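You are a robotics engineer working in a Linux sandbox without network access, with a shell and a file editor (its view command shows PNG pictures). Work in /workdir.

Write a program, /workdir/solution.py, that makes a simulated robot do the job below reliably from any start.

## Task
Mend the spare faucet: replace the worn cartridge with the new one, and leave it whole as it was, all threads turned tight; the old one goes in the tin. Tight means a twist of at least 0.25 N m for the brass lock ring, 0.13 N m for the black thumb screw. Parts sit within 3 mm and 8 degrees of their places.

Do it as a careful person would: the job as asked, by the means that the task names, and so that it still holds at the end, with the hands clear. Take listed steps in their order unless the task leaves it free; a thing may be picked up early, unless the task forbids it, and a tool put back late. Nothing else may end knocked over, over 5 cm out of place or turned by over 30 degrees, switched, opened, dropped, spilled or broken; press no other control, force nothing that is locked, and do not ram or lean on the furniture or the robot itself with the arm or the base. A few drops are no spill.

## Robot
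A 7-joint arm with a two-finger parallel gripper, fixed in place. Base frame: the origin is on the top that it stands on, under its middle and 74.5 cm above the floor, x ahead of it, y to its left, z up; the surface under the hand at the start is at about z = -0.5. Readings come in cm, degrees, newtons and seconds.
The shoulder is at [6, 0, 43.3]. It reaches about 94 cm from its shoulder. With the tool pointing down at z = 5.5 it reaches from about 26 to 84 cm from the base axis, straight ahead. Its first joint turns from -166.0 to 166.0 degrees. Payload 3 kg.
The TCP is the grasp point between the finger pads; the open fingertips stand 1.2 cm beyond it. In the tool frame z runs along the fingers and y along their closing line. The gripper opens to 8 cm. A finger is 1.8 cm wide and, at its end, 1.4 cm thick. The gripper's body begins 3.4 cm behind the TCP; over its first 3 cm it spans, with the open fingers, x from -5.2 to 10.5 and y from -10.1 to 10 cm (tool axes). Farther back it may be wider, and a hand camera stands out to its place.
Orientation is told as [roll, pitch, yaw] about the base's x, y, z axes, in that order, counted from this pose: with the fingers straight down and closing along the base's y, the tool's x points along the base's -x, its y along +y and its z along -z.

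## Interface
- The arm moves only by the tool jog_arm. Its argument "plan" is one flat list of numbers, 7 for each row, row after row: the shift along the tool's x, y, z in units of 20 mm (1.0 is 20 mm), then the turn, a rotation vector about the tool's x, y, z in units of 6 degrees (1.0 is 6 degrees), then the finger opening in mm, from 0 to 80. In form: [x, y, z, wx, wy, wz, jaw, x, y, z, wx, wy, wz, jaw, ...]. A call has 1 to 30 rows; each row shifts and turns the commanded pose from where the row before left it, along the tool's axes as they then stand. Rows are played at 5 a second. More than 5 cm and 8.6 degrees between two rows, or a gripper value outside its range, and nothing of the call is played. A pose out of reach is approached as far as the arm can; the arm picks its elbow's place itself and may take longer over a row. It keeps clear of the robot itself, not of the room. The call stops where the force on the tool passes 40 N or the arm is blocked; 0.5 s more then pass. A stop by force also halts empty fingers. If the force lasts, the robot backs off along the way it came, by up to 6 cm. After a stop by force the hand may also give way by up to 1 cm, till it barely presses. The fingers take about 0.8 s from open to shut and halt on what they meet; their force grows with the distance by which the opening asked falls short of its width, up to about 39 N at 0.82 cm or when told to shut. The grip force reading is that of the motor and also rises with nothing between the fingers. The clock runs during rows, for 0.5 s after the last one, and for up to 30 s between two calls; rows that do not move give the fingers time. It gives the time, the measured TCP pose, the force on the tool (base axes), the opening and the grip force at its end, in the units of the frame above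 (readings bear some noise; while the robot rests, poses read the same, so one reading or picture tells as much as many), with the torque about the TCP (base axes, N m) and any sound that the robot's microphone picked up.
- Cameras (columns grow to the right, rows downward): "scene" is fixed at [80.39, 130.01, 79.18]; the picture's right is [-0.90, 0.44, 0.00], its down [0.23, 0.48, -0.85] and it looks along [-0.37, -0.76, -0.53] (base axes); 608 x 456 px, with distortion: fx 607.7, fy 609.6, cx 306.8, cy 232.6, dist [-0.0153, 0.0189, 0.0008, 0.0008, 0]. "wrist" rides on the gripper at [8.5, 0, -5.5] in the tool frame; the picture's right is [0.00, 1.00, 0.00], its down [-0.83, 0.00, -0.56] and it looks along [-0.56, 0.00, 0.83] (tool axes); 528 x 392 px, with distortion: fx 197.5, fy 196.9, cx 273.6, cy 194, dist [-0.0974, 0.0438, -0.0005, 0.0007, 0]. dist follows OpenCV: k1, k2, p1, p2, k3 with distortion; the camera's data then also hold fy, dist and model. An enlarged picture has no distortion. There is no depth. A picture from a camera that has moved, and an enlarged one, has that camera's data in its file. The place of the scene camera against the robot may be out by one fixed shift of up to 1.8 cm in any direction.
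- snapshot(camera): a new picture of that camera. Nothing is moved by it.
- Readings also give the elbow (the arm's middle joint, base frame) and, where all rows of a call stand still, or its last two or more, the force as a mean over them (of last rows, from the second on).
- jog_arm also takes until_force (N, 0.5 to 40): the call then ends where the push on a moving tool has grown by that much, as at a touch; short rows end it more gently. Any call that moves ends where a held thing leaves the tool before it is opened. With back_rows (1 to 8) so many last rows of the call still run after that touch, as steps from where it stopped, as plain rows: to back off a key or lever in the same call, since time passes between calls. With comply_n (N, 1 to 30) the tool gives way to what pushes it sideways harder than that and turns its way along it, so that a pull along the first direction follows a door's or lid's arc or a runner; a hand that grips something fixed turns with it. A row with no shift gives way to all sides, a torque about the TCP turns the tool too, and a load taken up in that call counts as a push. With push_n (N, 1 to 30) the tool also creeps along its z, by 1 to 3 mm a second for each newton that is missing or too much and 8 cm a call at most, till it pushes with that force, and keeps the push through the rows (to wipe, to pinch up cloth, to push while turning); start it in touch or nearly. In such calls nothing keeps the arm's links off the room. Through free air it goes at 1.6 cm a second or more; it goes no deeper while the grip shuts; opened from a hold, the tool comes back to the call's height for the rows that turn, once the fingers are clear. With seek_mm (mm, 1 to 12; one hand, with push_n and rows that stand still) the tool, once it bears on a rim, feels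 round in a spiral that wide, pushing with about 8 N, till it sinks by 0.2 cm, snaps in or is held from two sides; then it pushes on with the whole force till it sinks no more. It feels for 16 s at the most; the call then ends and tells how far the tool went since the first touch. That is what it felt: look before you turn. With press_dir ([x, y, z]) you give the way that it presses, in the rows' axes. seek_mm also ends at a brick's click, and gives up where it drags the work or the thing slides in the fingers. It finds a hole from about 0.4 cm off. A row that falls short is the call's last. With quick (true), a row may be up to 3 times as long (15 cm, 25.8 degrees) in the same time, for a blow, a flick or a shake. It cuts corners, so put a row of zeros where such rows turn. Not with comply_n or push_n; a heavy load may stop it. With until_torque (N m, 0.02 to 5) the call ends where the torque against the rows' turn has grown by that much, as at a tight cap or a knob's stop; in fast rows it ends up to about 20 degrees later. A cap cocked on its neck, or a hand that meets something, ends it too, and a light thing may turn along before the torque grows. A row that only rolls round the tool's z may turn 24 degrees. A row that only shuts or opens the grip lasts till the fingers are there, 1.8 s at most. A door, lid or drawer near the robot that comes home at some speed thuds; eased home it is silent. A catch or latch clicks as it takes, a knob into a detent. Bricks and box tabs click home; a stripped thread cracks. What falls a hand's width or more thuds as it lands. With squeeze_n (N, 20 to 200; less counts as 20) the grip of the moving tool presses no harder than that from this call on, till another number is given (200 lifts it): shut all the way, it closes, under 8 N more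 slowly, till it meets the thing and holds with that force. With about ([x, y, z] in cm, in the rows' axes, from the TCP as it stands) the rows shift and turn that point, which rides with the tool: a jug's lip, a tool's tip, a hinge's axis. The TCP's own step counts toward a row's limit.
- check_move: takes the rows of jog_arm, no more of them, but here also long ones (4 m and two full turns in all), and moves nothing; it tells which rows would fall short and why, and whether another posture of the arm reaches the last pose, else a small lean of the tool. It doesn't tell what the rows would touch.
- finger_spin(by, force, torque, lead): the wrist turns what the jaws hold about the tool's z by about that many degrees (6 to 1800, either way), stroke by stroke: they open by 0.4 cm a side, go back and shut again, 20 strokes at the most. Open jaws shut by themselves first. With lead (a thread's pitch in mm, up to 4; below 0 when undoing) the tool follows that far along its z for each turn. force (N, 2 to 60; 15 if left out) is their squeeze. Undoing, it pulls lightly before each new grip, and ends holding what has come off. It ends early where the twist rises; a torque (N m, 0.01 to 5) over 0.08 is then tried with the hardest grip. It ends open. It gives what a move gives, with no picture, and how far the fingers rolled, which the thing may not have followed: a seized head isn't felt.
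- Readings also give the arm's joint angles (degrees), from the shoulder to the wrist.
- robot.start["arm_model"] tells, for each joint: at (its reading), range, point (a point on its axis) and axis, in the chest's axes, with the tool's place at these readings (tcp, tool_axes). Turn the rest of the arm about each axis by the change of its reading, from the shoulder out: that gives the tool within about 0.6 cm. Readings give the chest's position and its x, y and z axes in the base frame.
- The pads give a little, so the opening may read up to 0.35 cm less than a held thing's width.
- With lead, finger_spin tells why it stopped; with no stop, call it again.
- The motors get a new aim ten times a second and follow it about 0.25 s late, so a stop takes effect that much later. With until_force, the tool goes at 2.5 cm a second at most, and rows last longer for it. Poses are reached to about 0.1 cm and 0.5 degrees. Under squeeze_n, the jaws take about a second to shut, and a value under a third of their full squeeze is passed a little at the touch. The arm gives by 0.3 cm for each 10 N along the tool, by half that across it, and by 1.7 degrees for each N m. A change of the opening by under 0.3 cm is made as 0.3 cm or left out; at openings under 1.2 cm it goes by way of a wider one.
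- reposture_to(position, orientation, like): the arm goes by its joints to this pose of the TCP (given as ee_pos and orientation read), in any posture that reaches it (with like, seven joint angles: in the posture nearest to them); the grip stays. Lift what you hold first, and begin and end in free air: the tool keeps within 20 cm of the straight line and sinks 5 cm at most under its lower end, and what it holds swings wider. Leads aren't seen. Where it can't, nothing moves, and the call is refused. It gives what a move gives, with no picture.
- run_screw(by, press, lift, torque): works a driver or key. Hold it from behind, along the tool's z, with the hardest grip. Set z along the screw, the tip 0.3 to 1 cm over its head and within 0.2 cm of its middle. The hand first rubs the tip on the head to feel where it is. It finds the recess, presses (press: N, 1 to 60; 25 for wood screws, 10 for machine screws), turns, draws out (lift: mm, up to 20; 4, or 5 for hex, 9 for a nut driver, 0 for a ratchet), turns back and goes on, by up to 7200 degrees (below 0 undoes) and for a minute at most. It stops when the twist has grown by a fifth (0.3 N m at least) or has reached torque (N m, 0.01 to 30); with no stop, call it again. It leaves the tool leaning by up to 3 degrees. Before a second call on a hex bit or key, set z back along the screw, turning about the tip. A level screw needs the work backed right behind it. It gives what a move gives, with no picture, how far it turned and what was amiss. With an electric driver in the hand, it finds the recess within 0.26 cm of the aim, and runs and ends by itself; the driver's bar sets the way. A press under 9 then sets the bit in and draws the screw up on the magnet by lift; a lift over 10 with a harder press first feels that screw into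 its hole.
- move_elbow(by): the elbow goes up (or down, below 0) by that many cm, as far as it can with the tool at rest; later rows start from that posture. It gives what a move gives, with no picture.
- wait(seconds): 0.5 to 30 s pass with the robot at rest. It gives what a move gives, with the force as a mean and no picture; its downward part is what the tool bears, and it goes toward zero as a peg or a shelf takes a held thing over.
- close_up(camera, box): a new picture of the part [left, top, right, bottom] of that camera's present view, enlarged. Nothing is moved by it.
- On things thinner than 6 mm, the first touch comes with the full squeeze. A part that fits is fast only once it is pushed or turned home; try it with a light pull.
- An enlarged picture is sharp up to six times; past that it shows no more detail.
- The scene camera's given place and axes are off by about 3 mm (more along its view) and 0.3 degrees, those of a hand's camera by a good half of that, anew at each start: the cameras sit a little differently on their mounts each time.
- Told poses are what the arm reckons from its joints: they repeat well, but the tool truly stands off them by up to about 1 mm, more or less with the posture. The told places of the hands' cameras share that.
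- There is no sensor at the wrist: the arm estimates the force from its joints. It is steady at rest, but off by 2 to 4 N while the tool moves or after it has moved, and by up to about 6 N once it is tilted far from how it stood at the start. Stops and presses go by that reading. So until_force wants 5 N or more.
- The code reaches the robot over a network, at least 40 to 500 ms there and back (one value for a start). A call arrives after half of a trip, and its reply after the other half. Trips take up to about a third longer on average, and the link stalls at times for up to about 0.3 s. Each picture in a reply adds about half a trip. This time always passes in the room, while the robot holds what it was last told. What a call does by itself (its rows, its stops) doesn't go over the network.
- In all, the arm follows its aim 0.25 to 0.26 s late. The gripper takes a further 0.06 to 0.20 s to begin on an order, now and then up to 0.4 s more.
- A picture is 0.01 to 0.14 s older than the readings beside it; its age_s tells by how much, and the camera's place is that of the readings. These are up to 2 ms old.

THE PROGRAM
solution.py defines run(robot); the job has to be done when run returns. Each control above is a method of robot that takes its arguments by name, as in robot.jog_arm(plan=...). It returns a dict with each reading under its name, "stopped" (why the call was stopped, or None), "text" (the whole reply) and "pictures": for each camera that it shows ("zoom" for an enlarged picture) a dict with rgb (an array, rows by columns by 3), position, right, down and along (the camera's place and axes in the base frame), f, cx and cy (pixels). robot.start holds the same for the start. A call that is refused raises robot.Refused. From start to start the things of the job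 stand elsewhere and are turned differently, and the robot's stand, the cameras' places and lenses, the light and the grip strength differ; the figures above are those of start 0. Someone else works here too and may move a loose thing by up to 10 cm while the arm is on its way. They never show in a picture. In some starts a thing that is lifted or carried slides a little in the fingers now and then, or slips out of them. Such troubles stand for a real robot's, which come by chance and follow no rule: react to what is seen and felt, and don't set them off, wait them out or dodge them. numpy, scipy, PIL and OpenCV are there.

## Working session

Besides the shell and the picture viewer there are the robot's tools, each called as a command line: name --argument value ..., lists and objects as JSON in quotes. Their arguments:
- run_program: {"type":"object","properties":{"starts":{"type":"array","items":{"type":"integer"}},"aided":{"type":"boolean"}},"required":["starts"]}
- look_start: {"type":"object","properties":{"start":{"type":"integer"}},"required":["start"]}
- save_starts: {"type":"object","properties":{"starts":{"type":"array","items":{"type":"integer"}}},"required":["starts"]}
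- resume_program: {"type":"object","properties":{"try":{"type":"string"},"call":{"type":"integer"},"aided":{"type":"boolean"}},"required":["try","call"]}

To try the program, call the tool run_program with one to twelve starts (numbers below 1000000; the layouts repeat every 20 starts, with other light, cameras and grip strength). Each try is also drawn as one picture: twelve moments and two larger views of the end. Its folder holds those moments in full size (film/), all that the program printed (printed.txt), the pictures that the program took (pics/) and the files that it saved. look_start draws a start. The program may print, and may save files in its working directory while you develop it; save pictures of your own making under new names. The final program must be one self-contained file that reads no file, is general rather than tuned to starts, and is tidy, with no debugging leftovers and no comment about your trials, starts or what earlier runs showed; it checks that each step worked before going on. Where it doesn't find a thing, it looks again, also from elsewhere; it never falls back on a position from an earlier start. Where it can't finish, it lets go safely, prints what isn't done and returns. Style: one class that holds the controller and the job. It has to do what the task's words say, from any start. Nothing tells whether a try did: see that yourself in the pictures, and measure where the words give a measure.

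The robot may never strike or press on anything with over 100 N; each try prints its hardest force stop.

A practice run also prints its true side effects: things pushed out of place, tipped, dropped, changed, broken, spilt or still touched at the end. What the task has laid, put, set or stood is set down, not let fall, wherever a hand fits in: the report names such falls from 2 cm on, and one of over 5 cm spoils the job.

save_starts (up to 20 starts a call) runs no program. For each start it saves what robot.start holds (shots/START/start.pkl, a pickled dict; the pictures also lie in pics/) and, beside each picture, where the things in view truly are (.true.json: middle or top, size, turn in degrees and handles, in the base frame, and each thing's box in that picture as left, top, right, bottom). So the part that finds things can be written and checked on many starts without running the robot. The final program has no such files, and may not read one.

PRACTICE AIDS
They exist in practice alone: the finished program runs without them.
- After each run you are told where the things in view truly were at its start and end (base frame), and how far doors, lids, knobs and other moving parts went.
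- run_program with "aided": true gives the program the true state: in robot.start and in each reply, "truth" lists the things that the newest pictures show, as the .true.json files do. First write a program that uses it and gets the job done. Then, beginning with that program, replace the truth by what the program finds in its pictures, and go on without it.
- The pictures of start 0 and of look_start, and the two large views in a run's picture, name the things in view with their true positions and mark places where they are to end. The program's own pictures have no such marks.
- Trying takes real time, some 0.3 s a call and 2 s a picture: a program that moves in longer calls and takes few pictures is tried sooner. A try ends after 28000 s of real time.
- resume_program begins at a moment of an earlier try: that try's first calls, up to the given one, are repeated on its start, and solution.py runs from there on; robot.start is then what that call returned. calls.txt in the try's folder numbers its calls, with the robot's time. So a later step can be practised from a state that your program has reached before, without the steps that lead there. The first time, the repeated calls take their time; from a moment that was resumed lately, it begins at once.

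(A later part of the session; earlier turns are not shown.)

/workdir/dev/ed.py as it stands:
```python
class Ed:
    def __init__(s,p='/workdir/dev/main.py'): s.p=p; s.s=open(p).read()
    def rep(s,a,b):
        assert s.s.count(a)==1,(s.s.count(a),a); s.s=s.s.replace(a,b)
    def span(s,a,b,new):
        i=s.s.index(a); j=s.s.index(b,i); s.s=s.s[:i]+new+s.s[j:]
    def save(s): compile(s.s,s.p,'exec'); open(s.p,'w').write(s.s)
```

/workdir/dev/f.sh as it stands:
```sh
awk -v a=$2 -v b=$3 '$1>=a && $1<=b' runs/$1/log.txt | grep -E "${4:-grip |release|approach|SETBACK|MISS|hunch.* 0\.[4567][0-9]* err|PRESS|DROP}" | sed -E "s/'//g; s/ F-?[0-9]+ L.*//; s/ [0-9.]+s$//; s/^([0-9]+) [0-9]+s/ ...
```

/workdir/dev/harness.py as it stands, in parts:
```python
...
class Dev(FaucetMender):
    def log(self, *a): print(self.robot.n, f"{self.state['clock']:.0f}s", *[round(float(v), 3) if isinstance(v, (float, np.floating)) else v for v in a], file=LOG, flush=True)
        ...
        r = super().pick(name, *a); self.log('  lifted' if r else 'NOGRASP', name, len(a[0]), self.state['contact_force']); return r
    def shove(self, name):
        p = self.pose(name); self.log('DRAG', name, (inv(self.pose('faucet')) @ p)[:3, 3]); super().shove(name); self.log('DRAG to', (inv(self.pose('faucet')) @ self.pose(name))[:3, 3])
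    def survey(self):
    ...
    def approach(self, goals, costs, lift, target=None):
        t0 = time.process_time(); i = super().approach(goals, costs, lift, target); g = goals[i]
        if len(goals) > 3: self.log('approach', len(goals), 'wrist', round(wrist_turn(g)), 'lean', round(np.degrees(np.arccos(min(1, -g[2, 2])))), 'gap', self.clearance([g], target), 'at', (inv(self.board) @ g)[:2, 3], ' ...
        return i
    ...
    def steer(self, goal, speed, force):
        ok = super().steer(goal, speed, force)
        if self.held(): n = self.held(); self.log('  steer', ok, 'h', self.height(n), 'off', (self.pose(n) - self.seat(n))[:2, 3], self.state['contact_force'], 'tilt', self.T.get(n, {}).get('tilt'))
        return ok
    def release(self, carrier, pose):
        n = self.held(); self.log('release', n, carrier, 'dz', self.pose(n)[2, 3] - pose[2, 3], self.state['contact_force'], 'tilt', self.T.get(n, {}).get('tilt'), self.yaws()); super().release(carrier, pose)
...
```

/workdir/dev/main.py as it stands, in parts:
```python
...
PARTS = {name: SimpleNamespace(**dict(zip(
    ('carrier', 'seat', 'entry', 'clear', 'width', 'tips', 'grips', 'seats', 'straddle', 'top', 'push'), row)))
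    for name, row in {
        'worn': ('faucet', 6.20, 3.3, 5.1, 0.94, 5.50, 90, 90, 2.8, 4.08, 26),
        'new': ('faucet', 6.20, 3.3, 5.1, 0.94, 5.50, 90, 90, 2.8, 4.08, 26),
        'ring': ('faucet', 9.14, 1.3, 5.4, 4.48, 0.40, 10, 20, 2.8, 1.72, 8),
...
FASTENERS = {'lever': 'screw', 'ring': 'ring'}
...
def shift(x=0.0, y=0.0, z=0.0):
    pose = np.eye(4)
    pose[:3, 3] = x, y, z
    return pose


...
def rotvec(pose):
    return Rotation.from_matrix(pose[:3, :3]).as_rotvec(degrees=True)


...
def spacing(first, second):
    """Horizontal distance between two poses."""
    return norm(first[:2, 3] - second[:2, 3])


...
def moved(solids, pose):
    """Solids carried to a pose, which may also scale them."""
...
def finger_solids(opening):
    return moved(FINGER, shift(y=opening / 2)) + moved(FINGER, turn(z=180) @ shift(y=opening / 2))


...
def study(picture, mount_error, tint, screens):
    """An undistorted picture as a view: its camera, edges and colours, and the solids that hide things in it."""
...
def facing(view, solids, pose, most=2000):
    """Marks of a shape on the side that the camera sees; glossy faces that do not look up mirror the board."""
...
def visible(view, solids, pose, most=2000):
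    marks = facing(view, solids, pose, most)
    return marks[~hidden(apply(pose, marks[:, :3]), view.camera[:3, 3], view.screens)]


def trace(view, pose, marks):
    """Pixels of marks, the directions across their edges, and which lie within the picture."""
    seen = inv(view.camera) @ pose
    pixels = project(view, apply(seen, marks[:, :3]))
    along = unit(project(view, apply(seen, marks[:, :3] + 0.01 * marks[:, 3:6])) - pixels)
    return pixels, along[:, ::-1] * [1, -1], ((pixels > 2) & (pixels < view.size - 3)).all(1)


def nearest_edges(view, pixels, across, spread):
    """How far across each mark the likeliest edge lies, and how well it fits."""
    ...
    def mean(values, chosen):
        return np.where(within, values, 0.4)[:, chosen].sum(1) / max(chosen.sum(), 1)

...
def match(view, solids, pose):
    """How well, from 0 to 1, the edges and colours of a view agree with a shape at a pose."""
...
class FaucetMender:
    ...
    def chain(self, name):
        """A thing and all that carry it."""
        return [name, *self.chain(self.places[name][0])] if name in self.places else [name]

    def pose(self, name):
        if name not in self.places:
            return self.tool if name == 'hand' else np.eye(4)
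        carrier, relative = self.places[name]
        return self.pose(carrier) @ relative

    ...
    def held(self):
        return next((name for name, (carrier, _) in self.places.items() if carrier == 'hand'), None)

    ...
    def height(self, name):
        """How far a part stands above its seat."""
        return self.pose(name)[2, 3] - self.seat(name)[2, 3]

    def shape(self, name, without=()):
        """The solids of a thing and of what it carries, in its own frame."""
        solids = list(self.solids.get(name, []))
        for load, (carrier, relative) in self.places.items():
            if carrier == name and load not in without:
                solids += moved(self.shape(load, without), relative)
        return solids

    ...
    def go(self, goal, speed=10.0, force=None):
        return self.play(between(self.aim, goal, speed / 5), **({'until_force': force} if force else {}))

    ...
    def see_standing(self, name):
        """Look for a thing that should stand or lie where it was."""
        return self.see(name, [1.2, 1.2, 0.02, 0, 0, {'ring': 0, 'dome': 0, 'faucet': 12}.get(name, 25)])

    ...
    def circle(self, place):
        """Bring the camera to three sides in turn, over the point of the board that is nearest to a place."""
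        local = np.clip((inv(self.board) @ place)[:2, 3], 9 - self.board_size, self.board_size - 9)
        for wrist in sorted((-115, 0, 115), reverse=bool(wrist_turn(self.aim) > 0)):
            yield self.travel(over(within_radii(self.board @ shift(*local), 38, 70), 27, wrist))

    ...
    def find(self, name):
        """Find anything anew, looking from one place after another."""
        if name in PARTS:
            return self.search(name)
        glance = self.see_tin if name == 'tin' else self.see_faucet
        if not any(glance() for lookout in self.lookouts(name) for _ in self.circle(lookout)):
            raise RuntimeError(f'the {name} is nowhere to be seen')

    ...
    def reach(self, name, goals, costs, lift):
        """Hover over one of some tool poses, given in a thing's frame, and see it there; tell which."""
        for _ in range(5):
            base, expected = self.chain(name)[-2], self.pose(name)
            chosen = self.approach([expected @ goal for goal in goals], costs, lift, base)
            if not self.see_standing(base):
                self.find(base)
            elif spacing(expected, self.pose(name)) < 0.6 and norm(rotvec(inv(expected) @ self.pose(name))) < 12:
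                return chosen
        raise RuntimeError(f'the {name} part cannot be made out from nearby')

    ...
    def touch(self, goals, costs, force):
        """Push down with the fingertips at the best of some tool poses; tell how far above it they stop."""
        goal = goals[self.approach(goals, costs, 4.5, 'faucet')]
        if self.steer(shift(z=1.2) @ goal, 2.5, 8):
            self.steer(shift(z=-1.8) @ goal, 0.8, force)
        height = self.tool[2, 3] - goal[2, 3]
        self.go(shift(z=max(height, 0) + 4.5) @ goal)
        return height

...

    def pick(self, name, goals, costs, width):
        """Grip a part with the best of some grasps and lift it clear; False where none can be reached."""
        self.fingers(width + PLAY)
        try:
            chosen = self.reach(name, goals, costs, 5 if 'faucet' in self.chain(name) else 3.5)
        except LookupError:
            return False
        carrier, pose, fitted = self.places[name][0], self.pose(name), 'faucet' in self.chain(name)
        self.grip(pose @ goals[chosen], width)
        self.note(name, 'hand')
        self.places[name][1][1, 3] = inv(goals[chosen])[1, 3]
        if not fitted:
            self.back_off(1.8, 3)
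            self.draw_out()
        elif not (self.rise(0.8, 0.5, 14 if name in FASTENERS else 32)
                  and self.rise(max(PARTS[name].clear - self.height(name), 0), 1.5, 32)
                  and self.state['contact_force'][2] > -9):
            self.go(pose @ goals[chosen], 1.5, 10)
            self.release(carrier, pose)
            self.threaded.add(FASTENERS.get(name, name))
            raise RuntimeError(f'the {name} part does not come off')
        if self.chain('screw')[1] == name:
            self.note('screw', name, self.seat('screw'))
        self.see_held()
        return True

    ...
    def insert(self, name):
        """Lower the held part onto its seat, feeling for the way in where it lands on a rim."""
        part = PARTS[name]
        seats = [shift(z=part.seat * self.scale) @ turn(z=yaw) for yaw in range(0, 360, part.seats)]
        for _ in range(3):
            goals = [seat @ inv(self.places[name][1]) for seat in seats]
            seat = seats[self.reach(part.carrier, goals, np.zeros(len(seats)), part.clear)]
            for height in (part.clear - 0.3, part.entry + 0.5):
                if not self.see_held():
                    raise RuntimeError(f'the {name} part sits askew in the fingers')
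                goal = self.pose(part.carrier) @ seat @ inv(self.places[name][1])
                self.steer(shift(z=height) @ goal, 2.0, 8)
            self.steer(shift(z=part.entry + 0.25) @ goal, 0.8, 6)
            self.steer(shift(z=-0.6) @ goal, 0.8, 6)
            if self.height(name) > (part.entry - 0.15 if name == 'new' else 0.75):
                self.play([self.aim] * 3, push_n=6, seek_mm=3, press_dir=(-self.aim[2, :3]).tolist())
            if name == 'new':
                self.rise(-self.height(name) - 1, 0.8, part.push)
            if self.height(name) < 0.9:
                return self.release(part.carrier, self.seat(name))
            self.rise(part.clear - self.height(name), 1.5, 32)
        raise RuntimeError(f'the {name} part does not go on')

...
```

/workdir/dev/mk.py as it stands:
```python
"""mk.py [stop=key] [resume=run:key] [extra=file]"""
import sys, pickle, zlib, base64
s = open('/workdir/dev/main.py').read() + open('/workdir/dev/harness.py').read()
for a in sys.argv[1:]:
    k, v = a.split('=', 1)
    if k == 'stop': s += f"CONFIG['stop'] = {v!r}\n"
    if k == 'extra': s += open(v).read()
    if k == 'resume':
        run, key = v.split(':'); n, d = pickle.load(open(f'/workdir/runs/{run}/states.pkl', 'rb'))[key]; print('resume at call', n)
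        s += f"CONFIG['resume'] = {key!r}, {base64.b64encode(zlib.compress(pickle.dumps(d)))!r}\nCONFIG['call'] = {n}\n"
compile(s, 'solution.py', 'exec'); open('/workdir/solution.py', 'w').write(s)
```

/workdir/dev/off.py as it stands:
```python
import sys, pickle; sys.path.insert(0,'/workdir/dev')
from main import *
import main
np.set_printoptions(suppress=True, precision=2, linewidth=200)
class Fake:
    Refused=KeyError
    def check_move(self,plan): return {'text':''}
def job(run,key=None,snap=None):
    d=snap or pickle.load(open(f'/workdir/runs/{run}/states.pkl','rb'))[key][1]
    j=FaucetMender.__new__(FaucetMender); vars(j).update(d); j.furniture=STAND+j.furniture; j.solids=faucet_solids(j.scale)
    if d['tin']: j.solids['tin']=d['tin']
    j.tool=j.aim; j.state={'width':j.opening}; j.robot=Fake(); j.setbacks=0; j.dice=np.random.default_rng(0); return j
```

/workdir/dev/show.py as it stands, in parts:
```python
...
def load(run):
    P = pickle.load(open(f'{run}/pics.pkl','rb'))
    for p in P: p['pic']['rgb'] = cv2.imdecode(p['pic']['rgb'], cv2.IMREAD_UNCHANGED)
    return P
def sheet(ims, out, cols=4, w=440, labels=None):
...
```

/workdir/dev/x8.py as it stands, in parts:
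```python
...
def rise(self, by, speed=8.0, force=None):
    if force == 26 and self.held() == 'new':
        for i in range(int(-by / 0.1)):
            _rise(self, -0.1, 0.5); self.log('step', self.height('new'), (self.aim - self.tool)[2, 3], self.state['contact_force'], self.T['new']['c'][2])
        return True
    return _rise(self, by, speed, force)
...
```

View /workdir/m1.png

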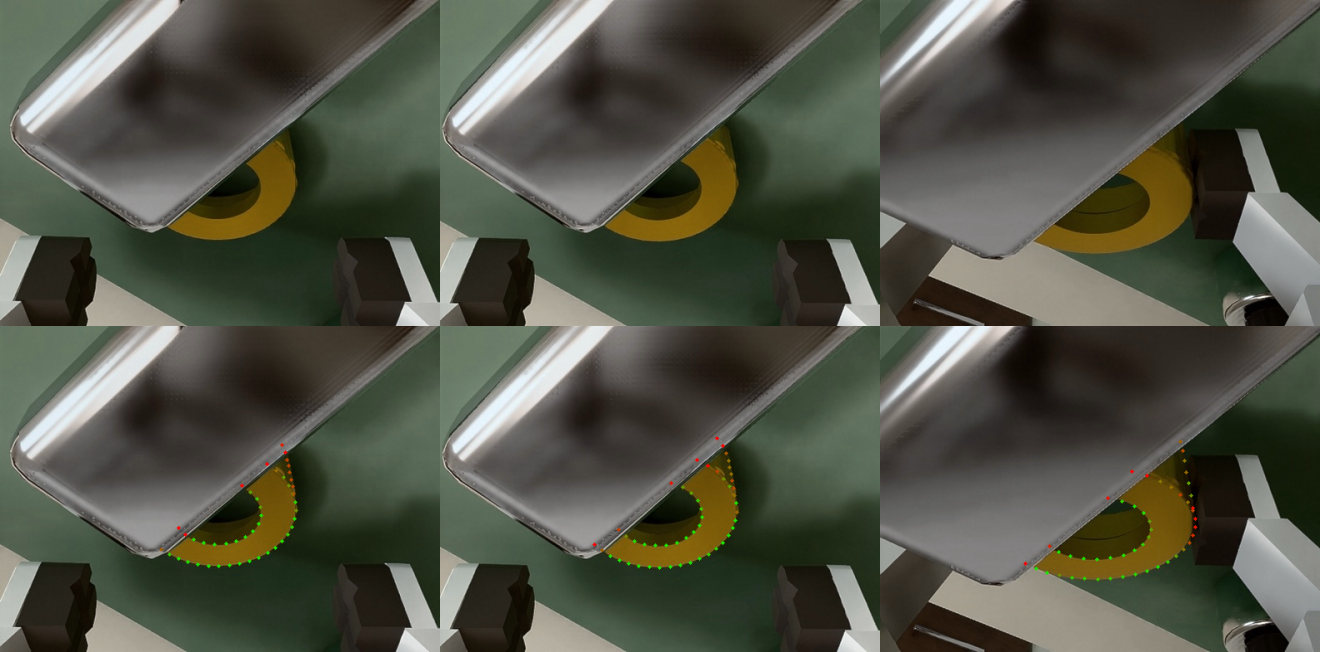

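```bash
cd /workdir && python3 - <<'E'
import sys; sys.path.insert(0,'dev')
from ed import Ed
e=Ed()
e.span('''        """Hover over one of some tool poses, given in a thing's frame''','''        raise RuntimeError(f'the {name} part cannot be made out''','''        """Hover over one of some tool poses, given in a thing's frame, and make sure that it is there; tell which."""
        found_again = False
        for _ in range(5):
            base, expected = self.chain(name)[-2], self.pose(name)
            chosen = self.approach([expected @ goal for goal in goals], costs, lift, base)
            if not (self.see_standing(base) or found_again):
                self.find(base)
                found_again = spacing(expected, self.pose(name)) < 0.6
            elif spacing(expected, self.pose(name)) < 0.6 and norm(rotvec(inv(expected) @ self.pose(name))) < 12:
                return chosen
''')
e.span('''        elif not (self.rise(0.8, 0.5, 14''','''            self.release(carrier, pose)
            self.threaded''','''        elif not (self.pull(1.3, 0.5, 14 if name in FASTENERS else 32)
                  and self.pull(max(PARTS[name].clear - self.height(name), 0), 1.5, 14)):
            self.go(pose @ goals[chosen], 1.0, 26)
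''')
e.rep('''    def pick(self, name, goals, costs, width):
''','''    def pull(self, by, speed, force):
        """Lift the held part; False where it sticks or the faucet's weight hangs on it."""
        return self.rise(by, speed, force) and self.state['contact_force'][2] > -9

    def pick(self, name, goals, costs, width):
''')
e.rep("self.steer(shift(z=-1.8) @ goal, 0.8, force)","self.steer(shift(z=-1.8) @ goal, min(0.8, 10 / force), force)")
e.rep("self.rise(-self.height(name) - 1, 0.8, part.push)","self.rise(-self.height(name) - 1, 0.4, part.push)")
e.save()
e=Ed('/workdir/dev/harness.py')
e.rep("    def shove(self, name):\n","""    def pull(self, *a):
        r = super().pull(*a); self.log('  pull' if r else '!! PULL', self.held(), self.height(self.held()), self.state['contact_force']); return r
    def shove(self, name):
""")
e.save()
E
grep -n "worn" runs/0[012]*/printed.txt | grep -i -E "pull|lift|force" | head
```

```text
runs/017_start0/printed.txt:44:271 worn pull [-3.6, -1.6, -15.1] [0.3, 10.8]
runs/019_start12/printed.txt:20:240 worn pull [1.7, -1.6, -9.6] [0.2, 10.0]
runs/019_start5/printed.txt:19:253 worn pull [0.1, -1.4, -11.2] [0.2, 10.6]
runs/019_start9/printed.txt:21:313 worn pull [-2.7, 0.7, -14.0] [0.4, 10.1]
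runs/020_start11/printed.txt:17:220 worn pull [-1.9, 0.0, -14.4] [0.1, 10.2]
runs/020_start13/printed.txt:18:281 worn pull [0.4, 1.2, -16.2] [0.2, 10.5]
runs/020_start14/printed.txt:20:280 worn pull [-3.1, 0.9, -15.8] [0.1, 10.2]
runs/020_start16/printed.txt:17:267 worn pull [-1.2, 0.8, -8.5] [0.3, 10.4]
runs/020_start19/printed.txt:22:255 worn pull [-1.3, -1.4, -16.9] [-0.1, 10.3]
runs/020_start2/printed.txt:21:303 worn pull [0.8, -0.3, -14.1] [0.2, 10.3]
```

```bash
cd /workdir && python3 - <<'E'
import sys; sys.path.insert(0,'dev')
from ed import Ed
e=Ed()
e.span('''        elif not (self.pull(1.3''','''            self.go(pose @ goals[chosen], 1.0, 26)''','''        elif not (self.rise(0.8, 0.5, 14 if name in FASTENERS else 32)
                  and self.pull(PARTS[name].entry) and self.pull(PARTS[name].clear)):
''')
e.span('''    def pull(self, by, speed, force):''','''    def pick(self''','''    def pull(self, height):
        """Lift the held part to a height above its seat; False where it sticks or the faucet hangs on it."""
        return self.rise(max(height - self.height(self.held()), 0), 1.5, 32) and self.state['contact_force'][2] > -9

''')
e.save()
E
cat dev/x6.py; python3 dev/mk.py extra=dev/x6.py
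```

```text
rng = np.random.default_rng()
CONFIG['drops'] = {'remove lever': rng.uniform(3, 6), 'remove dome': rng.uniform(5.5, 8), 'remove ring': rng.uniform(5, 7.5), 'discard worn': rng.uniform(4.5, 7), 'fit new': rng.uniform(0.8, 4), 'fasten ring': rng.uniform(0.8, 4), 'fit dome': rng.uniform(0.8, 4), 'fit lever': rng.uniform(0.8, 4)}
CONFIG['drops'] = {k: v for k, v in CONFIG['drops'].items() if rng.uniform() < 0.5}
CONFIG['most'] = 1500
```

```bash
cd /workdir && sed -i "s/< 0.5}/< 0.35}/; s/= 1500/= 1700/" dev/x6.py && python3 dev/mk.py extra=dev/x6.py && cp dev/main.py dev/main_053.py
```

```text
(no output)
```

run_program --starts '[24,25,26,27,28,29,30,31,32,33,36,37]' --aided true

```text
start 24: the program ran to its end; ended at 1578 s after 782 calls; force stops 0; side effects: none; picture: runs/053_start24/film.png
truly, at the start (base frame, cm): new cartridge middle [32.4, 30.0, 4.1], turned -84.0 degrees; tap lever middle [42.3, 45.1, 13.4], turned -128.0 degrees; chrome dome middle [44.8, 43.1, 10.7], turned -128.0 degrees; black thumb screw middle [44.8, 43.1, 14.1], turned -108.0 degrees; scrap top [50.3, 64.8, 1.1], turned -128.0 degrees; tap leaflet middle [64.8, 29.3, 13.9], turned -129.0 degrees; spare faucet middle [42.4, 45.0, 5.6], turned -128.0 degrees
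truly, at the end (base frame, cm): new cartridge middle [45.0, 42.9, 10.2], turned -129.0 degrees; tap lever middle [22.9, 39.1, 2.0], turned 141.0 degrees; brass lock ring middle [44.9, 42.9, 10.3], turned -3.0 degrees; chrome dome middle [69.3, 54.6, 1.2], turned 37.0 degrees; black thumb screw middle [20.9, 36.6, 2.5], turned 8.0 degrees; worn cartridge middle [48.8, 63.3, 4.6], turned -84.0 degrees; scrap top [50.3, 64.9, 1.1], turned -128.0 degrees; tin middle [50.3, 64.9, 2.0], turned -128.0 degrees; tap leaflet middle [64.9, 29.2, 13.9], turned -129.0 degrees; spare faucet middle [42.6, 44.8, 5.6], turned -128.0 degrees; tap parts board middle [40.7, 46.4, 0.3], turned -128.0 degrees
Not done (out of reach): fit the dome; fit the lever; fit and tighten the thumb screw

start 25: the program ran to its end; ended at 3242 s after 1701 calls; force stops 0; side effects: none; picture: runs/053_start25/film.png
truly, at the start (base frame, cm): new cartridge middle [28.8, 1.2, 3.9], turned -175.0 degrees; tap lever middle [51.8, 4.6, 13.8], turned -176.0 degrees; chrome dome middle [52.0, 1.2, 10.9], turned -176.0 degrees; black thumb screw middle [52.0, 1.2, 14.5], turned 177.0 degrees; scrap top [71.6, 11.8, 0.6], turned -176.0 degrees; tap leaflet middle [55.1, -26.1, 13.3], turned -165.0 degrees; spare faucet middle [51.8, 4.5, 5.4], turned -176.0 degrees; tap parts board middle [51.6, 6.6, -0.2], turned -176.0 degrees
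truly, at the end (base frame, cm): new cartridge middle [52.1, 1.2, 10.3], turned -86.0 degrees; tap lever middle [43.9, 2.4, 1.3], turned -8.0 degrees; brass lock ring middle [52.0, 1.2, 10.5], turned -99.0 degrees; chrome dome middle [52.0, 1.2, 10.9], turned -169.0 degrees; worn cartridge middle [71.6, 11.9, 4.3], turned 139.0 degrees; scrap top [71.6, 11.8, 0.6], turned -176.0 degrees; spare faucet middle [51.8, 4.5, 5.4], turned -176.0 degrees; tap parts board middle [51.7, 6.6, -0.2], turned -176.0 degrees; tap leaflet middle [55.1, -26.1, 13.3], turned -165.0 degrees; tin middle [71.6, 11.8, 1.5], turned -176.0 degrees

start 26: the program ran to its end; ended at 1190 s after 698 calls; force stops 0; side effects: none; picture: runs/053_start26/film.png
truly, at the start (base frame, cm): new cartridge middle [30.3, 30.7, 3.3], turned 91.0 degrees; tap lever middle [35.4, 40.3, 12.5], turned -125.0 degrees; chrome dome middle [38.0, 38.4, 9.8], turned -125.0 degrees; black thumb screw middle [38.0, 38.4, 13.2], turned 169.0 degrees; scrap top [42.5, 60.8, 0.3], turned -125.0 degrees; spare faucet middle [35.6, 40.2, 4.7], turned -125.0 degrees; tap parts board middle [33.7, 41.5, -0.5], turned -125.0 degrees; tap leaflet middle [57.7, 21.1, 11.8], turned -127.0 degrees; tin middle [42.5, 60.8, 1.2], turned -125.0 degrees
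truly, at the end (base frame, cm): tap lever middle [35.4, 40.0, 12.6], turned -122.0 degrees; chrome dome middle [38.0, 38.3, 9.8], turned -126.0 degrees; black thumb screw middle [38.0, 38.3, 13.1], turned -146.0 degrees; worn cartridge middle [42.4, 60.7, 3.7], turned -82.0 degrees; scrap top [42.5, 60.8, 0.3], turned -125.0 degrees; spare faucet middle [35.6, 40.1, 4.7], turned -126.0 degrees; tap parts board middle [33.7, 41.5, -0.5], turned -125.0 degrees; tap leaflet middle [57.7, 21.1, 11.8], turned -127.0 degrees; tin middle [42.5, 60.8, 1.2], turned -125.0 degrees
The faucet is mended.

start 27: the program ran to its end; ended at 2712 s after 1701 calls; force stops 1, the hardest at 50 N; side effects: none; picture: runs/053_start27/film.png
truly, at the start (base frame, cm): new cartridge middle [42.2, 12.8, 4.3], turned 106.0 degrees; tap lever middle [50.6, 25.5, 13.9], turned -143.0 degrees; chrome dome middle [52.6, 22.9, 11.1], turned -143.0 degrees; black thumb screw middle [52.6, 22.9, 14.6], turned 8.0 degrees; scrap top [63.1, 42.0, 1.2], turned -143.0 degrees
truly, at the end (base frame, cm): tap lever middle [50.7, 25.6, 13.8], turned -145.0 degrees; chrome dome middle [52.6, 22.8, 11.1], turned -144.0 degrees; black thumb screw middle [34.5, 18.9, 1.6], turned 9.0 degrees; worn cartridge middle [63.2, 41.9, 4.7], turned -99.0 degrees; scrap top [63.2, 42.0, 1.2], turned -143.0 degrees; spare faucet middle [50.8, 25.4, 5.8], turned -144.0 degrees; tap parts board middle [49.5, 27.2, 0.3], turned -143.0 degrees; tap leaflet middle [67.6, 2.3, 13.1], turned -155.0 degrees; tin middle [63.2, 42.0, 2.0], turned -143.0 degrees

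start 28: the program ran to its end; ended at 2712 s after 1490 calls; force stops 0; side effects: none; picture: runs/053_start28/film.png
truly, at the start (base frame, cm): new cartridge middle [33.9, 27.0, 4.3], turned 116.0 degrees; tap lever middle [48.2, 40.5, 14.2], turned -139.0 degrees; chrome dome middle [50.4, 38.0, 11.2], turned -139.0 degrees; black thumb screw middle [50.4, 38.0, 14.7], turned -139.0 degrees; scrap top [59.7, 58.5, 1.1], turned -139.0 degrees; tap leaflet middle [65.3, 21.0, 12.9], turned -139.0 degrees; spare faucet middle [48.3, 40.4, 5.8], turned -139.0 degrees; tap parts board middle [46.9, 42.1, 0.2], turned -139.0 degrees
truly, at the end (base frame, cm): new cartridge middle [50.5, 37.6, 10.7], turned 126.0 degrees; tap lever middle [36.6, 35.9, 2.2], turned -16.0 degrees; brass lock ring middle [50.5, 37.6, 10.8], turned -115.0 degrees; chrome dome middle [34.9, 32.5, 2.1], turned -45.0 degrees; black thumb screw middle [39.4, 33.8, 2.2], turned 137.0 degrees; worn cartridge middle [58.3, 57.5, 4.7], turned -94.0 degrees; scrap top [59.7, 58.5, 1.1], turned -139.0 degrees; spare faucet middle [48.5, 40.1, 5.8], turned -141.0 degrees; tap parts board middle [46.9, 42.0, 0.2], turned -139.0 degrees; tap leaflet middle [65.3, 21.0, 12.9], turned -139.0 degrees; tin middle [59.7, 58.5, 2.1], turned -139.0 degrees
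Not done (the fingers met something on their way to a part): fit the dome; fit the lever; fit and tighten the thumb screw

start 29: the program ran to its end; ended at 1792 s after 1038 calls; force stops 0; side effects: none; picture: runs/053_start29/film.png
truly, at the start (base frame, cm): new cartridge middle [28.6, -1.7, 3.9], turned 163.0 degrees; tap lever middle [46.3, 8.6, 13.2], turned -169.0 degrees; chrome dome middle [46.8, 5.5, 10.3], turned -169.0 degrees; black thumb screw middle [46.8, 5.5, 13.7], turned -169.0 degrees; scrap top [65.0, 17.8, 0.8], turned -169.0 degrees; spare faucet middle [46.3, 8.4, 5.3], turned -169.0 degrees; tap parts board middle [45.9, 10.5, 0.0], turned -169.0 degrees
truly, at the end (base frame, cm): tap lever middle [46.0, 8.5, 13.2], turned -167.0 degrees; chrome dome middle [46.6, 5.5, 10.3], turned -178.0 degrees; black thumb screw middle [46.6, 5.5, 13.7], turned -92.0 degrees; worn cartridge middle [64.5, 17.5, 4.2], turned -125.0 degrees; scrap top [65.0, 17.9, 0.8], turned -169.0 degrees; spare faucet middle [46.2, 8.4, 5.3], turned -171.0 degrees; tap parts board middle [45.9, 10.5, 0.0], turned -169.0 degrees; tap leaflet middle [47.9, -19.5, 13.0], turned -172.0 degrees; tin middle [65.0, 17.9, 1.7], turned -169.0 degrees
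The faucet is mended.

start 30: the program ran to its end; ended at 1663 s after 839 calls; force stops 0; side effects: none; picture: runs/053_start30/film.png
truly, at the start (base frame, cm): new cartridge middle [10.9, 34.8, 3.6], turned -148.0 degrees; tap lever middle [8.9, 48.4, 13.5], turned -102.0 degrees; chrome dome middle [12.2, 47.7, 10.6], turned -102.0 degrees; black thumb screw middle [12.2, 47.7, 14.2], turned -110.0 degrees; scrap top [7.5, 70.6, 0.4], turned -102.0 degrees; spare faucet middle [9.1, 48.3, 5.1], turned -102.0 degrees; tap parts board middle [6.9, 48.8, -0.5], turned -102.0 degrees; tin middle [7.5, 70.6, 1.3], turned -102.0 degrees; tap leaflet middle [32.6, 36.4, 12.5], turned -104.0 degrees
truly, at the end (base frame, cm): tap lever middle [9.0, 48.2, 13.6], turned -99.0 degrees; chrome dome middle [12.3, 47.7, 10.6], turned -31.0 degrees; black thumb screw middle [12.3, 47.7, 14.2], turned -46.0 degrees; worn cartridge middle [7.6, 70.6, 4.0], turned -101.0 degrees; scrap top [7.5, 70.6, 0.4], turned -102.0 degrees; spare faucet middle [9.2, 48.4, 5.1], turned -102.0 degrees; tap parts board middle [6.9, 48.8, -0.5], turned -102.0 degrees; tap leaflet middle [32.6, 36.4, 12.5], turned -104.0 degrees; tin middle [7.5, 70.6, 1.3], turned -102.0 degrees
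The faucet is mended.

start 31: the program ran to its end; ended at 1190 s after 687 calls; force stops 0; side effects: none; picture: runs/053_start31/film.png
truly, at the start (base frame, cm): new cartridge middle [43.1, 17.2, 3.7], turned 125.0 degrees; tap lever middle [47.4, 28.9, 13.3], turned -142.0 degrees; chrome dome middle [49.4, 26.3, 10.5], turned -142.0 degrees; black thumb screw middle [49.4, 26.3, 14.0], turned -85.0 degrees; scrap top [59.9, 45.7, 0.5], turned -142.0 degrees; spare faucet middle [47.5, 28.7, 5.2], turned -142.0 degrees; tap parts board middle [46.2, 30.4, -0.3], turned -142.0 degrees; tin middle [59.9, 45.7, 1.4], turned -142.0 degrees
truly, at the end (base frame, cm): tap lever middle [47.2, 28.7, 13.4], turned -140.0 degrees; chrome dome middle [49.4, 26.2, 10.5], turned -143.0 degrees; black thumb screw middle [49.4, 26.2, 13.9], turned -102.0 degrees; worn cartridge middle [59.6, 45.6, 4.1], turned -97.0 degrees; scrap top [59.9, 45.7, 0.5], turned -142.0 degrees; spare faucet middle [47.5, 28.7, 5.2], turned -143.0 degrees; tap parts board middle [46.2, 30.4, -0.3], turned -142.0 degrees; tin middle [59.9, 45.7, 1.4], turned -142.0 degrees; tap leaflet middle [68.0, 4.6, 12.8], turned -140.0 degrees
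The faucet is mended.

start 32: the program ran to its end; ended at 1434 s after 919 calls; force stops 1, the hardest at 40 N; side effects: none; picture: runs/053_start32/film.png
truly, at the start (base frame, cm): new cartridge middle [17.0, 26.5, 3.7], turned -163.0 degrees; tap lever middle [16.2, 44.2, 13.0], turned -101.0 degrees; chrome dome middle [19.4, 43.6, 10.2], turned -101.0 degrees; black thumb screw middle [19.4, 43.6, 13.7], turned -38.0 degrees; scrap top [14.3, 65.0, 0.6], turned -101.0 degrees; tap leaflet middle [40.1, 34.8, 12.4], turned -97.0 degrees
truly, at the end (base frame, cm): tap lever middle [16.2, 44.3, 13.1], turned -103.0 degrees; chrome dome middle [19.4, 43.6, 10.2], turned -102.0 degrees; black thumb screw middle [19.4, 43.6, 13.6], turned -98.0 degrees; worn cartridge middle [14.4, 65.1, 4.1], turned -56.0 degrees; scrap top [14.3, 65.0, 0.6], turned -101.0 degrees; spare faucet middle [16.4, 44.2, 5.1], turned -102.0 degrees; tap parts board middle [14.2, 44.7, -0.2], turned -101.0 degrees; tap leaflet middle [40.1, 34.8, 12.4], turned -97.0 degrees; tin middle [14.3, 65.0, 1.5], turned -101.0 degrees
The faucet is mended.

start 33: the program ran to its end; ended at 1447 s after 930 calls; force stops 0; side effects: none; picture: runs/053_start33/film.png
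truly, at the start (base frame, cm): new cartridge middle [32.0, 13.5, 3.9], turned -140.0 degrees; tap lever middle [42.6, 27.5, 13.3], turned -142.0 degrees; chrome dome middle [44.6, 24.9, 10.5], turned -142.0 degrees; black thumb screw middle [44.6, 24.9, 14.0], turned -70.0 degrees; scrap top [55.6, 45.1, 0.8], turned -142.0 degrees
truly, at the end (base frame, cm): tap lever middle [42.6, 27.3, 13.4], turned -140.0 degrees; chrome dome middle [44.6, 24.8, 10.5], turned 145.0 degrees; black thumb screw middle [44.6, 24.8, 13.9], turned -5.0 degrees; worn cartridge middle [55.7, 45.3, 4.3], turned -97.0 degrees; scrap top [55.6, 45.1, 0.8], turned -142.0 degrees; spare faucet middle [42.8, 27.3, 5.3], turned -143.0 degrees; tap parts board middle [41.4, 29.1, -0.1], turned -142.0 degrees; tap leaflet middle [53.3, 1.8, 13.4], turned -137.0 degrees; tin middle [55.6, 45.1, 1.8], turned -142.0 degrees
The faucet is mended.

start 36: the program ran to its end; ended at 1231 s after 704 calls; force stops 0; side effects: none; picture: runs/053_start36/film.png
truly, at the start (base frame, cm): new cartridge middle [35.9, 17.4, 3.9], turned 116.0 degrees; tap lever middle [48.7, 34.4, 13.6], turned -132.0 degrees; chrome dome middle [51.1, 32.2, 10.7], turned -132.0 degrees; black thumb screw middle [51.1, 32.2, 14.2], turned 2.0 degrees; scrap top [57.9, 53.7, 0.7], turned -132.0 degrees; spare faucet middle [48.8, 34.3, 5.4], turned -132.0 degrees; tap parts board middle [47.1, 35.8, -0.1], turned -132.0 degrees
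truly, at the end (base frame, cm): tap lever middle [48.6, 34.5, 13.6], turned -132.0 degrees; chrome dome middle [51.1, 32.3, 10.7], turned 149.0 degrees; black thumb screw middle [51.1, 32.3, 14.1], turned -118.0 degrees; worn cartridge middle [57.9, 53.7, 4.3], turned -90.0 degrees; scrap top [57.9, 53.7, 0.7], turned -132.0 degrees; spare faucet middle [48.8, 34.4, 5.4], turned -132.0 degrees; tap parts board middle [47.1, 35.9, -0.1], turned -132.0 degrees; tap leaflet middle [71.1, 13.5, 13.7], turned -141.0 degrees; tin middle [57.9, 53.7, 1.7], turned -132.0 degrees
The faucet is mended.

start 37: the program ran to its end; ended at 1315 s after 795 calls; force stops 0; side effects: none; picture: runs/053_start37/film.png
truly, at the start (base frame, cm): new cartridge middle [45.5, 23.4, 3.5], turned 94.0 degrees; tap lever middle [55.2, 26.4, 12.9], turned -147.0 degrees; chrome dome middle [57.0, 23.7, 10.1], turned -147.0 degrees; black thumb screw middle [57.0, 23.7, 13.6], turned -128.0 degrees; scrap top [69.2, 42.5, 0.4], turned -147.0 degrees; spare faucet middle [55.3, 26.3, 4.9], turned -147.0 degrees; tap parts board middle [54.2, 28.1, -0.4], turned -147.0 degrees
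truly, at the end (base frame, cm): tap lever middle [55.4, 26.4, 13.0], turned -146.0 degrees; chrome dome middle [57.2, 23.7, 10.1], turned -147.0 degrees; black thumb screw middle [57.2, 23.7, 13.5], turned -95.0 degrees; worn cartridge middle [69.4, 42.5, 3.9], turned -101.0 degrees; scrap top [69.3, 42.6, 0.4], turned -147.0 degrees; spare faucet middle [55.5, 26.3, 4.9], turned -147.0 degrees; tap parts board middle [54.2, 28.1, -0.4], turned -147.0 degrees; tap leaflet middle [71.9, 1.8, 12.6], turned -139.0 degrees; tin middle [69.3, 42.6, 1.3], turned -147.0 degrees
The faucet is mended.
```

```bash
cd /workdir && for s in 24 25 26 27 28 29 30 31 32 33 36 37; do echo "== $s"; grep -E "SETBACK|DROP|END|POSTURE|crack|PULL|CRASH|limit at" runs/053_start$s/log.txt | grep -v "slipped out" | sed -E "s/'//g; s/ \[-?[0-9.]+, .*//" | cut -c1-150; grep -c "slipped out" runs/053_start$s/log.txt; done
```

```text
== 24
187 364s DROP dome [ 5.29 -5.22 15.93]
537 1011s DROP dome [-0.72  0.89 18.83]
650 1269s !! SETBACK out of reach [fit, take, shove, shove, go, play]
674 1328s !! SETBACK out of reach [fit, take, shove, shove, go, play]
726 1450s !! SETBACK out of reach [fit, take, shove, shove, go, play]
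753 1513s !! SETBACK out of reach [fit, take, shove, shove, go, play]
780 1575s !! SETBACK out of reach [fit, take, shove, shove, go, play]
782 1578s END {new: (0.03, 0), ring: (-0.01, 0), dome: (-9.51, 180), lever: (-11.49, 0), screw: (-11.5, 0)} lever yaw 269.0 new yaw -1.0 worn [-1.5 -1
2
== 25
266 541s DROP lever [ 0.3   7.27 16.67]
634 1245s DROP worn [ -0.47 -11.23  20.29]
745 1446s DROP new [-5.65 -0.03 18.7 ]
1144 2200s DROP dome [ 7.49 13.39 12.39]
1701 3242s END {new: (0.12, 0), ring: (-0.01, 0), dome: (-0.0, 0), lever: (-12.98, 176), screw: (-14.33, 90)} lever yaw 168.0 new yaw 0.0 worn [0.  0.
4
== 26
514 883s DROP lever [-5.57 -0.13 15.78]
698 1190s END {new: (0.09, 0), ring: (-0.01, 0), dome: (-0.02, 0), lever: (0.03, 0), screw: (-0.07, 0)} lever yaw 4.0 new yaw -1.0 worn [-0.1 -0.1  3.
1
== 27
277 486s DROP ring [ 8.04 18.71 15.93]
428 746s DROP new [-5.28 18.01  5.91]
525 919s STOP stopped in row 18: the force on the tool passed its limit at 50 N (the  0.14 -6.8
721 1208s DROP lever [-5.34  0.1  16.03]
1511 2425s !! SETBACK the screw part is nowhere to be seen [fasten, recover, find, search]
1701 2712s END {new: (0.04, 0), ring: (-0.07, 0), dome: (0.02, 0), lever: (-0.54, 4), screw: (-13.47, 56)} lever yaw -1.0 new yaw -1.0 worn [ 0.  -0.1
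3
== 28
174 329s DROP lever [ 1.44 11.86 16.52]
709 1317s DROP dome [ 4.02 14.32 16.59]
1087 1996s DROP new [-5.51 -0.08 18.32]
1347 2442s DROP dome [-0.66 17.58  5.06]
1395 2540s !! SETBACK the fingers met something on their way to a part [fit, take, <genexpr>, pick, pick, grip, grip]
1418 2584s !! SETBACK the fingers met something on their way to a part [fit, take, <genexpr>, pick, pick, grip, grip]
1441 2624s !! SETBACK the fingers met something on their way to a part [fit, take, <genexpr>, pick, pick, grip, grip]
1464 2664s !! SETBACK the fingers met something on their way to a part [fit, take, <genexpr>, pick, pick, grip, grip]
1488 2709s !! SETBACK the fingers met something on their way to a part [fit, take, <genexpr>, pick, pick, grip, grip]
1490 2712s END {new: (-0.02, 0), ring: (-0.11, 0), dome: (-9.11, 180), lever: (-12.95, 90), screw: (-13.3, 115)} lever yaw 125.0 new yaw -3.0 worn [-1
4
== 29
319 573s DROP ring [ -7.66 -14.64  15.66]
611 1080s DROP dome [-1.21 -2.37 16.16]
1038 1792s END {new: (0.07, 0), ring: (0.06, 0), dome: (0.05, 0), lever: (-0.01, 0), screw: (-0.01, 0)} lever yaw 4.0 new yaw -1.0 worn [-0.5 -0.4  3.
2
== 30
202 432s DROP dome [-1.42  2.54 16.53]
326 702s DROP worn [-3.63 -4.22 20.06]
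525 1094s DROP dome [ 8.85 -9.34 16.86]
839 1663s END {new: (0.11, 0), ring: (-0.02, 0), dome: (-0.02, 0), lever: (0.0, 0), screw: (-0.05, 0)} lever yaw 3.0 new yaw -1.0 worn [0.1 0.  3.6] f
3
== 31
194 366s DROP lever [ 4.26 13.43 14.35]
687 1190s END {new: (0.07, 0), ring: (-0.09, 0), dome: (0.02, 0), lever: (0.01, 0), screw: (-0.12, 0)} lever yaw 3.0 new yaw -1.0 worn [-0.2 -0.1  3.6
1
== 32
158 282s DROP lever [ 9.1  12.75 15.89]
306 548s STOP stopped in row 7: the force on the tool passed its limit at 40 N (the   0.02 -34.7
325 572s DROP worn [-3.18 -4.5  19.53]
559 955s DROP lever [-0.43  3.98 15.96]
919 1434s END {new: (0.08, 0), ring: (0.02, 0), dome: (0.02, 0), lever: (0.01, 0), screw: (-0.1, 0)} lever yaw -1.0 new yaw -1.0 worn [0.1 0.1 3.5] fa
3
== 33
182 324s DROP lever [ 8.17 11.6  16.02]
366 642s DROP new [-6.71 15.04 17.95]
589 984s DROP dome [ 9.32 -7.97 14.25]
930 1447s END {new: (0.0, 0), ring: (-0.09, 0), dome: (-0.09, 0), lever: (-0.03, 0), screw: (-0.15, 0)} lever yaw 3.0 new yaw 0.0 worn [0.1 0.2 3.5] f
3
== 36
265 491s DROP ring [ 1.4  14.66 14.18]
704 1231s END {new: (0.09, 0), ring: (-0.05, 0), dome: (0.05, 0), lever: (-0.05, 0), screw: (-0.08, 0)} lever yaw 0.0 new yaw -1.0 worn [0.  0.  3.6] 
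1
== 37
166 300s DROP lever [ 4.75 23.45 16.1 ]
558 948s DROP lever [ 3.62 20.65 15.8 ]
795 1315s END {new: (0.0, 0), ring: (-0.09, 0), dome: (0.01, 0), lever: (-0.03, 0), screw: (-0.05, 0)} lever yaw 1.0 new yaw -1.0 worn [ 0.  -0.1  3.5
2
```

```bash
cd /workdir && P="grip |release|approach|SETBACK|MISS|hunch.* 0\.[4567][0-9]* err|PRESS|DROP|DRAG|===="; bash dev/f.sh 053_start25 1230 1701 "$P|MOVED" 120; echo; bash dev/f.sh 053_start28 1340 1420 "$P|MOVED" 140
```

```text
1243 hunch 212 lever room 0.686 err [-0.08 0.02 0.19] tilt 175.7/176 yaw -58.7
1412 DRAG to [-1.68 8.7 2.22]
1415 DRAG lever [-1.68 8.7 2.22]
1420 approach 2160 wrist -70 lean 0 gap [0.44] at [3.32 7.47] r 39
1437 hunch 254 lever room 0.682 err [-0.07 0.03 0.22] tilt 175.9/176 yaw -41.6
1607 DRAG to [-1.67 8.68 2.21]
1610 DRAG lever [-1.67 8.68 2.21]
1615 approach 2160 wrist -70 lean 0 gap [0.43] at [3.33 7.45] r 39
1631 hunch 296 lever room 0.675 err [-0.07 0.02 0.18] tilt 176.1/176 yaw -39.6

1340 approach 1728 wrist 7 lean 15 gap [0.58] at [-0.54 17.49] r 41
1344 grip dome 5.124 36.6 [-0.1 -0. -0.05] [0.0, 1.4, 1.0] 9.0
1347 DROP dome [-0.66 17.58 5.06]
1347 !! SETBACK a part slipped out of the fingers [fit, take, <genexpr>, pick, pick, draw_out, go, play] [29.1, 38.7, 22.7, 133.8, 106.2, -2
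1348 !! MOVED lever [36.4 34.6 2.5] [36.6 35.9 2.2] 90 tool [33.91 29.83 5.73]
1348 !! MOVED dome [33.9 30.1 5.1] [34.9 32.5 2.1] 180 tool [33.91 29.83 5.73]
1386 hunch 261 dome room 0.7 err [-0.04 0.03 0.29] tilt 179.5/180
1392 approach 1728 wrist 80 lean 10 gap [0.48] at [ 0.65 15. ] r 44
1395 grip dome 6.342 0.1 [-0.17 0.1 -1.5 ] [1.4, 0.7, 1.7] -45.0
1395 !! SETBACK the fingers met something on their way to a part [fit, take, <genexpr>, pick, pick, grip, grip] [47.6, 36.9, 2.1, 136.6, 30.
1409 hunch 265 dome room 0.632 err [-0.04 0.03 0.25] tilt 179.5/180
1415 approach 1728 wrist 74 lean 10 gap [0.56] at [ 0.64 15.02] r 44
1418 grip dome 6.342 0.0 [-0.29 -0.15 -1.45] [0.9, 0.0, 0.5] -45.0
1418 !! SETBACK the fingers met something on their way to a part [fit, take, <genexpr>, pick, pick, grip, grip] [43.5, 37.0, 5.8, 137.3, 28.
```

```bash
cd /workdir && P="grip |release|approach|SETBACK|MISS|hunch.* 0\.[34567][0-9]* err|PRESS|DROP|DRAG|===="; bash dev/f.sh 053_start27 715 1520 "$P|MOVED" 120
```

```text
715 grip lever 3.626 43.6 [ 0.04 -0.04 0.07] [0.6, -0.5, -1.7] 179.0
721 DROP lever [-5.34 0.1 16.03]
721 !! SETBACK a part slipped out of the fingers [fit, insert, reach, approach, approach, travel, play] [16.3, 22.8, 8.7
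722 !! MOVED lever [34. 24.6 4. ] [42.6 25.8 2.1] 37 tool [52.44 22.71 16.9 ]
722 !! MOVED screw [34. 21.3 4.5] [34.4 18.9 1.6] 56 tool [52.44 22.71 16.9 ]
772 hunch 114 lever room 0.487 err [-0.03 -0.16 -0.07] tilt 19.7/37 yaw -6.1
822 hunch 126 screw room 0.309 err [-0.68 -0.06 0.02] tilt 28.6/56
860 hunch 135 screw room 0.325 err [ 0.07 -0.04 0.21] tilt 57.7/56
913 hunch 147 screw room 0.304 err [-0.35 -0.1 -0.17] tilt 15.1/56
1005 hunch 168 screw room 0.339 err [ 0.07 -0.01 0.27] tilt 57.5/56
1051 approach 39 wrist 71 lean 7 gap [0.37] at [-0.48 6.74] r 44
1052 MISS #180 lever room 0.239 err [ 0.15 -0.21 -0.18] tilt 19.7/37 yaw -4.7 
1065 hunch 181 lever room 0.487 err [-0.01 -0.11 0.04] tilt 26.8/37 yaw -5.4
1170 hunch 205 screw room 0.302 err [ 0.05 -0.03 0.15] tilt 57.3/56
1253 approach 39 wrist 72 lean 13 gap [0.59] at [-0.38 6.79] r 44
1254 MISS #226 lever room 0.3 err [-0.13 0.14 -0.17] tilt 26.8/37 yaw -4.7 
1257 grip lever 3.626 44.0 [-0.21 -0.25 0.06] [-1.3, 3.6, 0.9] -147.0
1270 release lever faucet dz -0.022 [1.5, -0.4, -1.7] tilt 1
1280 PRESS lever 0.065 4
1280 ==== fasten screw elbow [ 0. 16. 8.]
1319 hunch 237 screw room 0.308 err [-0.75 -0.08 -0.05] tilt 28.9/56
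1511 !! SETBACK the screw part is nowhere to be seen [fasten, recover, find, search] [33.3, -13.0, 5.9, 159.2, 2.2, 33.5
```

```bash
cd /workdir && cat dev/collect.py | head -40; cat > dev/hv.py <<'E'
"""hv.py run:idx ... : hunch views with overlays"""
import sys; sys.path.insert(0,'/workdir/dev')
from show import *; from off import *
def view_of(p,n):
    j=job(None,snap=p['snap']); j.tool=p['tool']
    hand = moved(PALM_IN_VIEW + finger_solids(p['width']) + j.shape('hand', [n]), j.tool)
    return j,study(p['pic'],*p['args'],hand+j.shape('room',[n,'tin']))
def overlay(p,v,solids,pose):
    marks=visible(v,solids,pose); px,ac,w=trace(v,pose,marks); k=marks[:,12].astype(int); e=w&(k<=1); f=w&(k>1); im=p['pic']['rgb'].copy()
    if not e.any(): return im,''
    wt=nearest_edges(v,px[e],ac[e],1.5)[1]; c,r=px[f].round().astype(int).T; col=v.colours[k[f],r,c]
    for q,x in zip(px[e],wt): cv2.circle(im,tuple(q.round().astype(int)),1,(255-int(255*x),int(255*x),0),-1)
    for q,x in zip(px[f],col): cv2.circle(im,tuple(q.round().astype(int)),1,(255,255*int(x),255),-1)
    m=px[e].mean(0).astype(int); h=int(max(np.ptp(px[e],axis=0))*0.8); big=cv2.copyMakeBorder(im,600,600,600,600,0); m+=600
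    return big[m[1]-h:m[1]+h,m[0]-int(h*1.35):m[0]+int(h*1.35)],f'{match(v,solids,pose):.2f} e{wt.mean():.2f} c{col.mean():.2f} x{len(marks)/len(facing(v,solids,pose)):.2f}'
if __name__=='__main__':
    ims=[];lab=[]
    for a in sys.argv[1:]:
        run,i=a.split(':'); P=load('runs/'+run); p0=P[int(i)]; n=p0['name']
        for k in p0.get('ids',[int(i)]):
            j,v=view_of(P[k],n); im,l=overlay(P[k],v,j.solids[n],p0['result'][1]); ims.append(im); lab.append(l)
    sheet(ims,'m1.png',3,400,lab)
E
bash dev/f.sh 053_start25 1230 1420 "hunch" 100; grep -E "MOVED screw" runs/053_start25/log.txt; python3 dev/hv.py 053_start27:168 053_start27:237 053_start25:254
```

```text
import sys; sys.path.insert(0,'/workdir/dev')
from off import *
import glob, os
CENTRE = {'new': (0, 0, 3.55), 'worn': (0, 0, 3.55), 'lever': (3.27, 0, 1.35), 'dome': (0, 0, 1.38), 'screw': (0, 0, 1.17), 'ring': (0, 0, .85)}
if __name__=='__main__':
    cases=[]
    for r in sorted(sum((glob.glob('/workdir/runs/'+g) for g in sys.argv[1:]),[])):
        P=pickle.load(open(r+'/pics.pkl','rb')); seen={}
        for i,p in enumerate(P):
            if 'ids' not in p: continue
            n=p['name']; T=P[p['ids'][-1]]['truth']; t=T[n]; j=job(None,snap=dict(p['snap']))
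            if norm(apply(j.pose('faucet'),np.array([[3.13,0,5.0]])*j.scale)[0]-T['faucet']['c'])>0.8: continue
            g=apply(np.array(p['guesses']),np.array([CENTRE[n]])*j.scale)[:,0]
            true=norm(g-t['c'],axis=1).min()<2.5
            key=(n,true,tuple((g.mean(0)/3).round()),tuple(t['c'].round())); seen[key]=seen.get(key,0)+1
            if seen[key]>1 or (not true and p['result'][0]<0.28): continue
            cases.append(dict(run=r[-11:],i=i,name=n,true=true,t=t,tag=p['tag'],guesses=p['guesses'],scatter=p['scatter'],result=p['result'],pics=[{k:P[k0][k] for k in ('pic','args','snap','tool','width')} for k0 in p['ids']]))
    pickle.dump(cases,open('/workdir/dev/cases.pkl','wb')); print(len(cases),sum(c['true'] for c in cases))
def views_of(c):
    V=[]
    for p in c['pics']:
        j=job(None,snap=dict(p['snap'])); pic=dict(p['pic']); pic['rgb']=cv2.imdecode(pic['rgb'],cv2.IMREAD_UNCHANGED)
        v=main.study(pic,*p['args'],moved(PALM_IN_VIEW+finger_solids(p['width']),p['tool'])+j.shape('room',[c['name'],'tin'])+j.furniture); v.rgb=pic['rgb']; V.append(v)
    return j,V
def overlay(v,solids,pose):
    im=v.rgb.copy(); m=visible(v,solids,pose); px,ac,w=trace(v,pose,m); k=m[:,12].astype(int)
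    wt=nearest_edges(v,px,ac,1.5)[1] if len(px) else []
    for q,kk,ww,ok in zip(px,k,wt,w):
        if not ok: continue
        q=tuple(int(a) for a in q.round())
        if kk<=OUTLINE: cv2.circle(im,q,1,(255,255,0) if ww>0.4 else (255,0,0),-1)
        else: cv2.circle(im,q,2,(0,255,255) if v.colours[kk,q[1],q[0]] else (255,0,255),-1)
    return im
1243 hunch 212 lever room 0.686 err [-0.08 0.02 0.19] tilt 175.7/176 yaw -58.7
1256 hunch 215 screw lever 0.0 err [31.94 -2.73 -1.28] tilt 99.7/90
1282 hunch 221 screw room 0.253 err [35.34 1.66 0.46] tilt 89.8/90
1297 hunch 224 screw room 0.073 err [55.67 29.38 -0.48] tilt 95.3/90
1322 hunch 230 screw room 0.254 err [35.39 0.55 0.39] tilt 90.0/90
1348 hunch 236 screw room 0.242 err [33.15 3.87 0.87] tilt 79.5/90
1360 hunch 239 screw room 0.129 err [39.08 4.43 2.35] tilt 108.9/90
1373 hunch 242 screw room 0.142 err [51.78 27.9 1.44] tilt 120.3/90
1400 hunch 248 screw room 0.26 err [35.34 1.19 0.44] tilt 89.7/90
1412 hunch 251 screw room 0.022 err [15. 2.94 3.15] tilt 0.0/90
267 550s !! MOVED screw [52.   1.2 17.2] [11.6  1.3  0.5] 90 tool [44.21  6.78 16.98]
```

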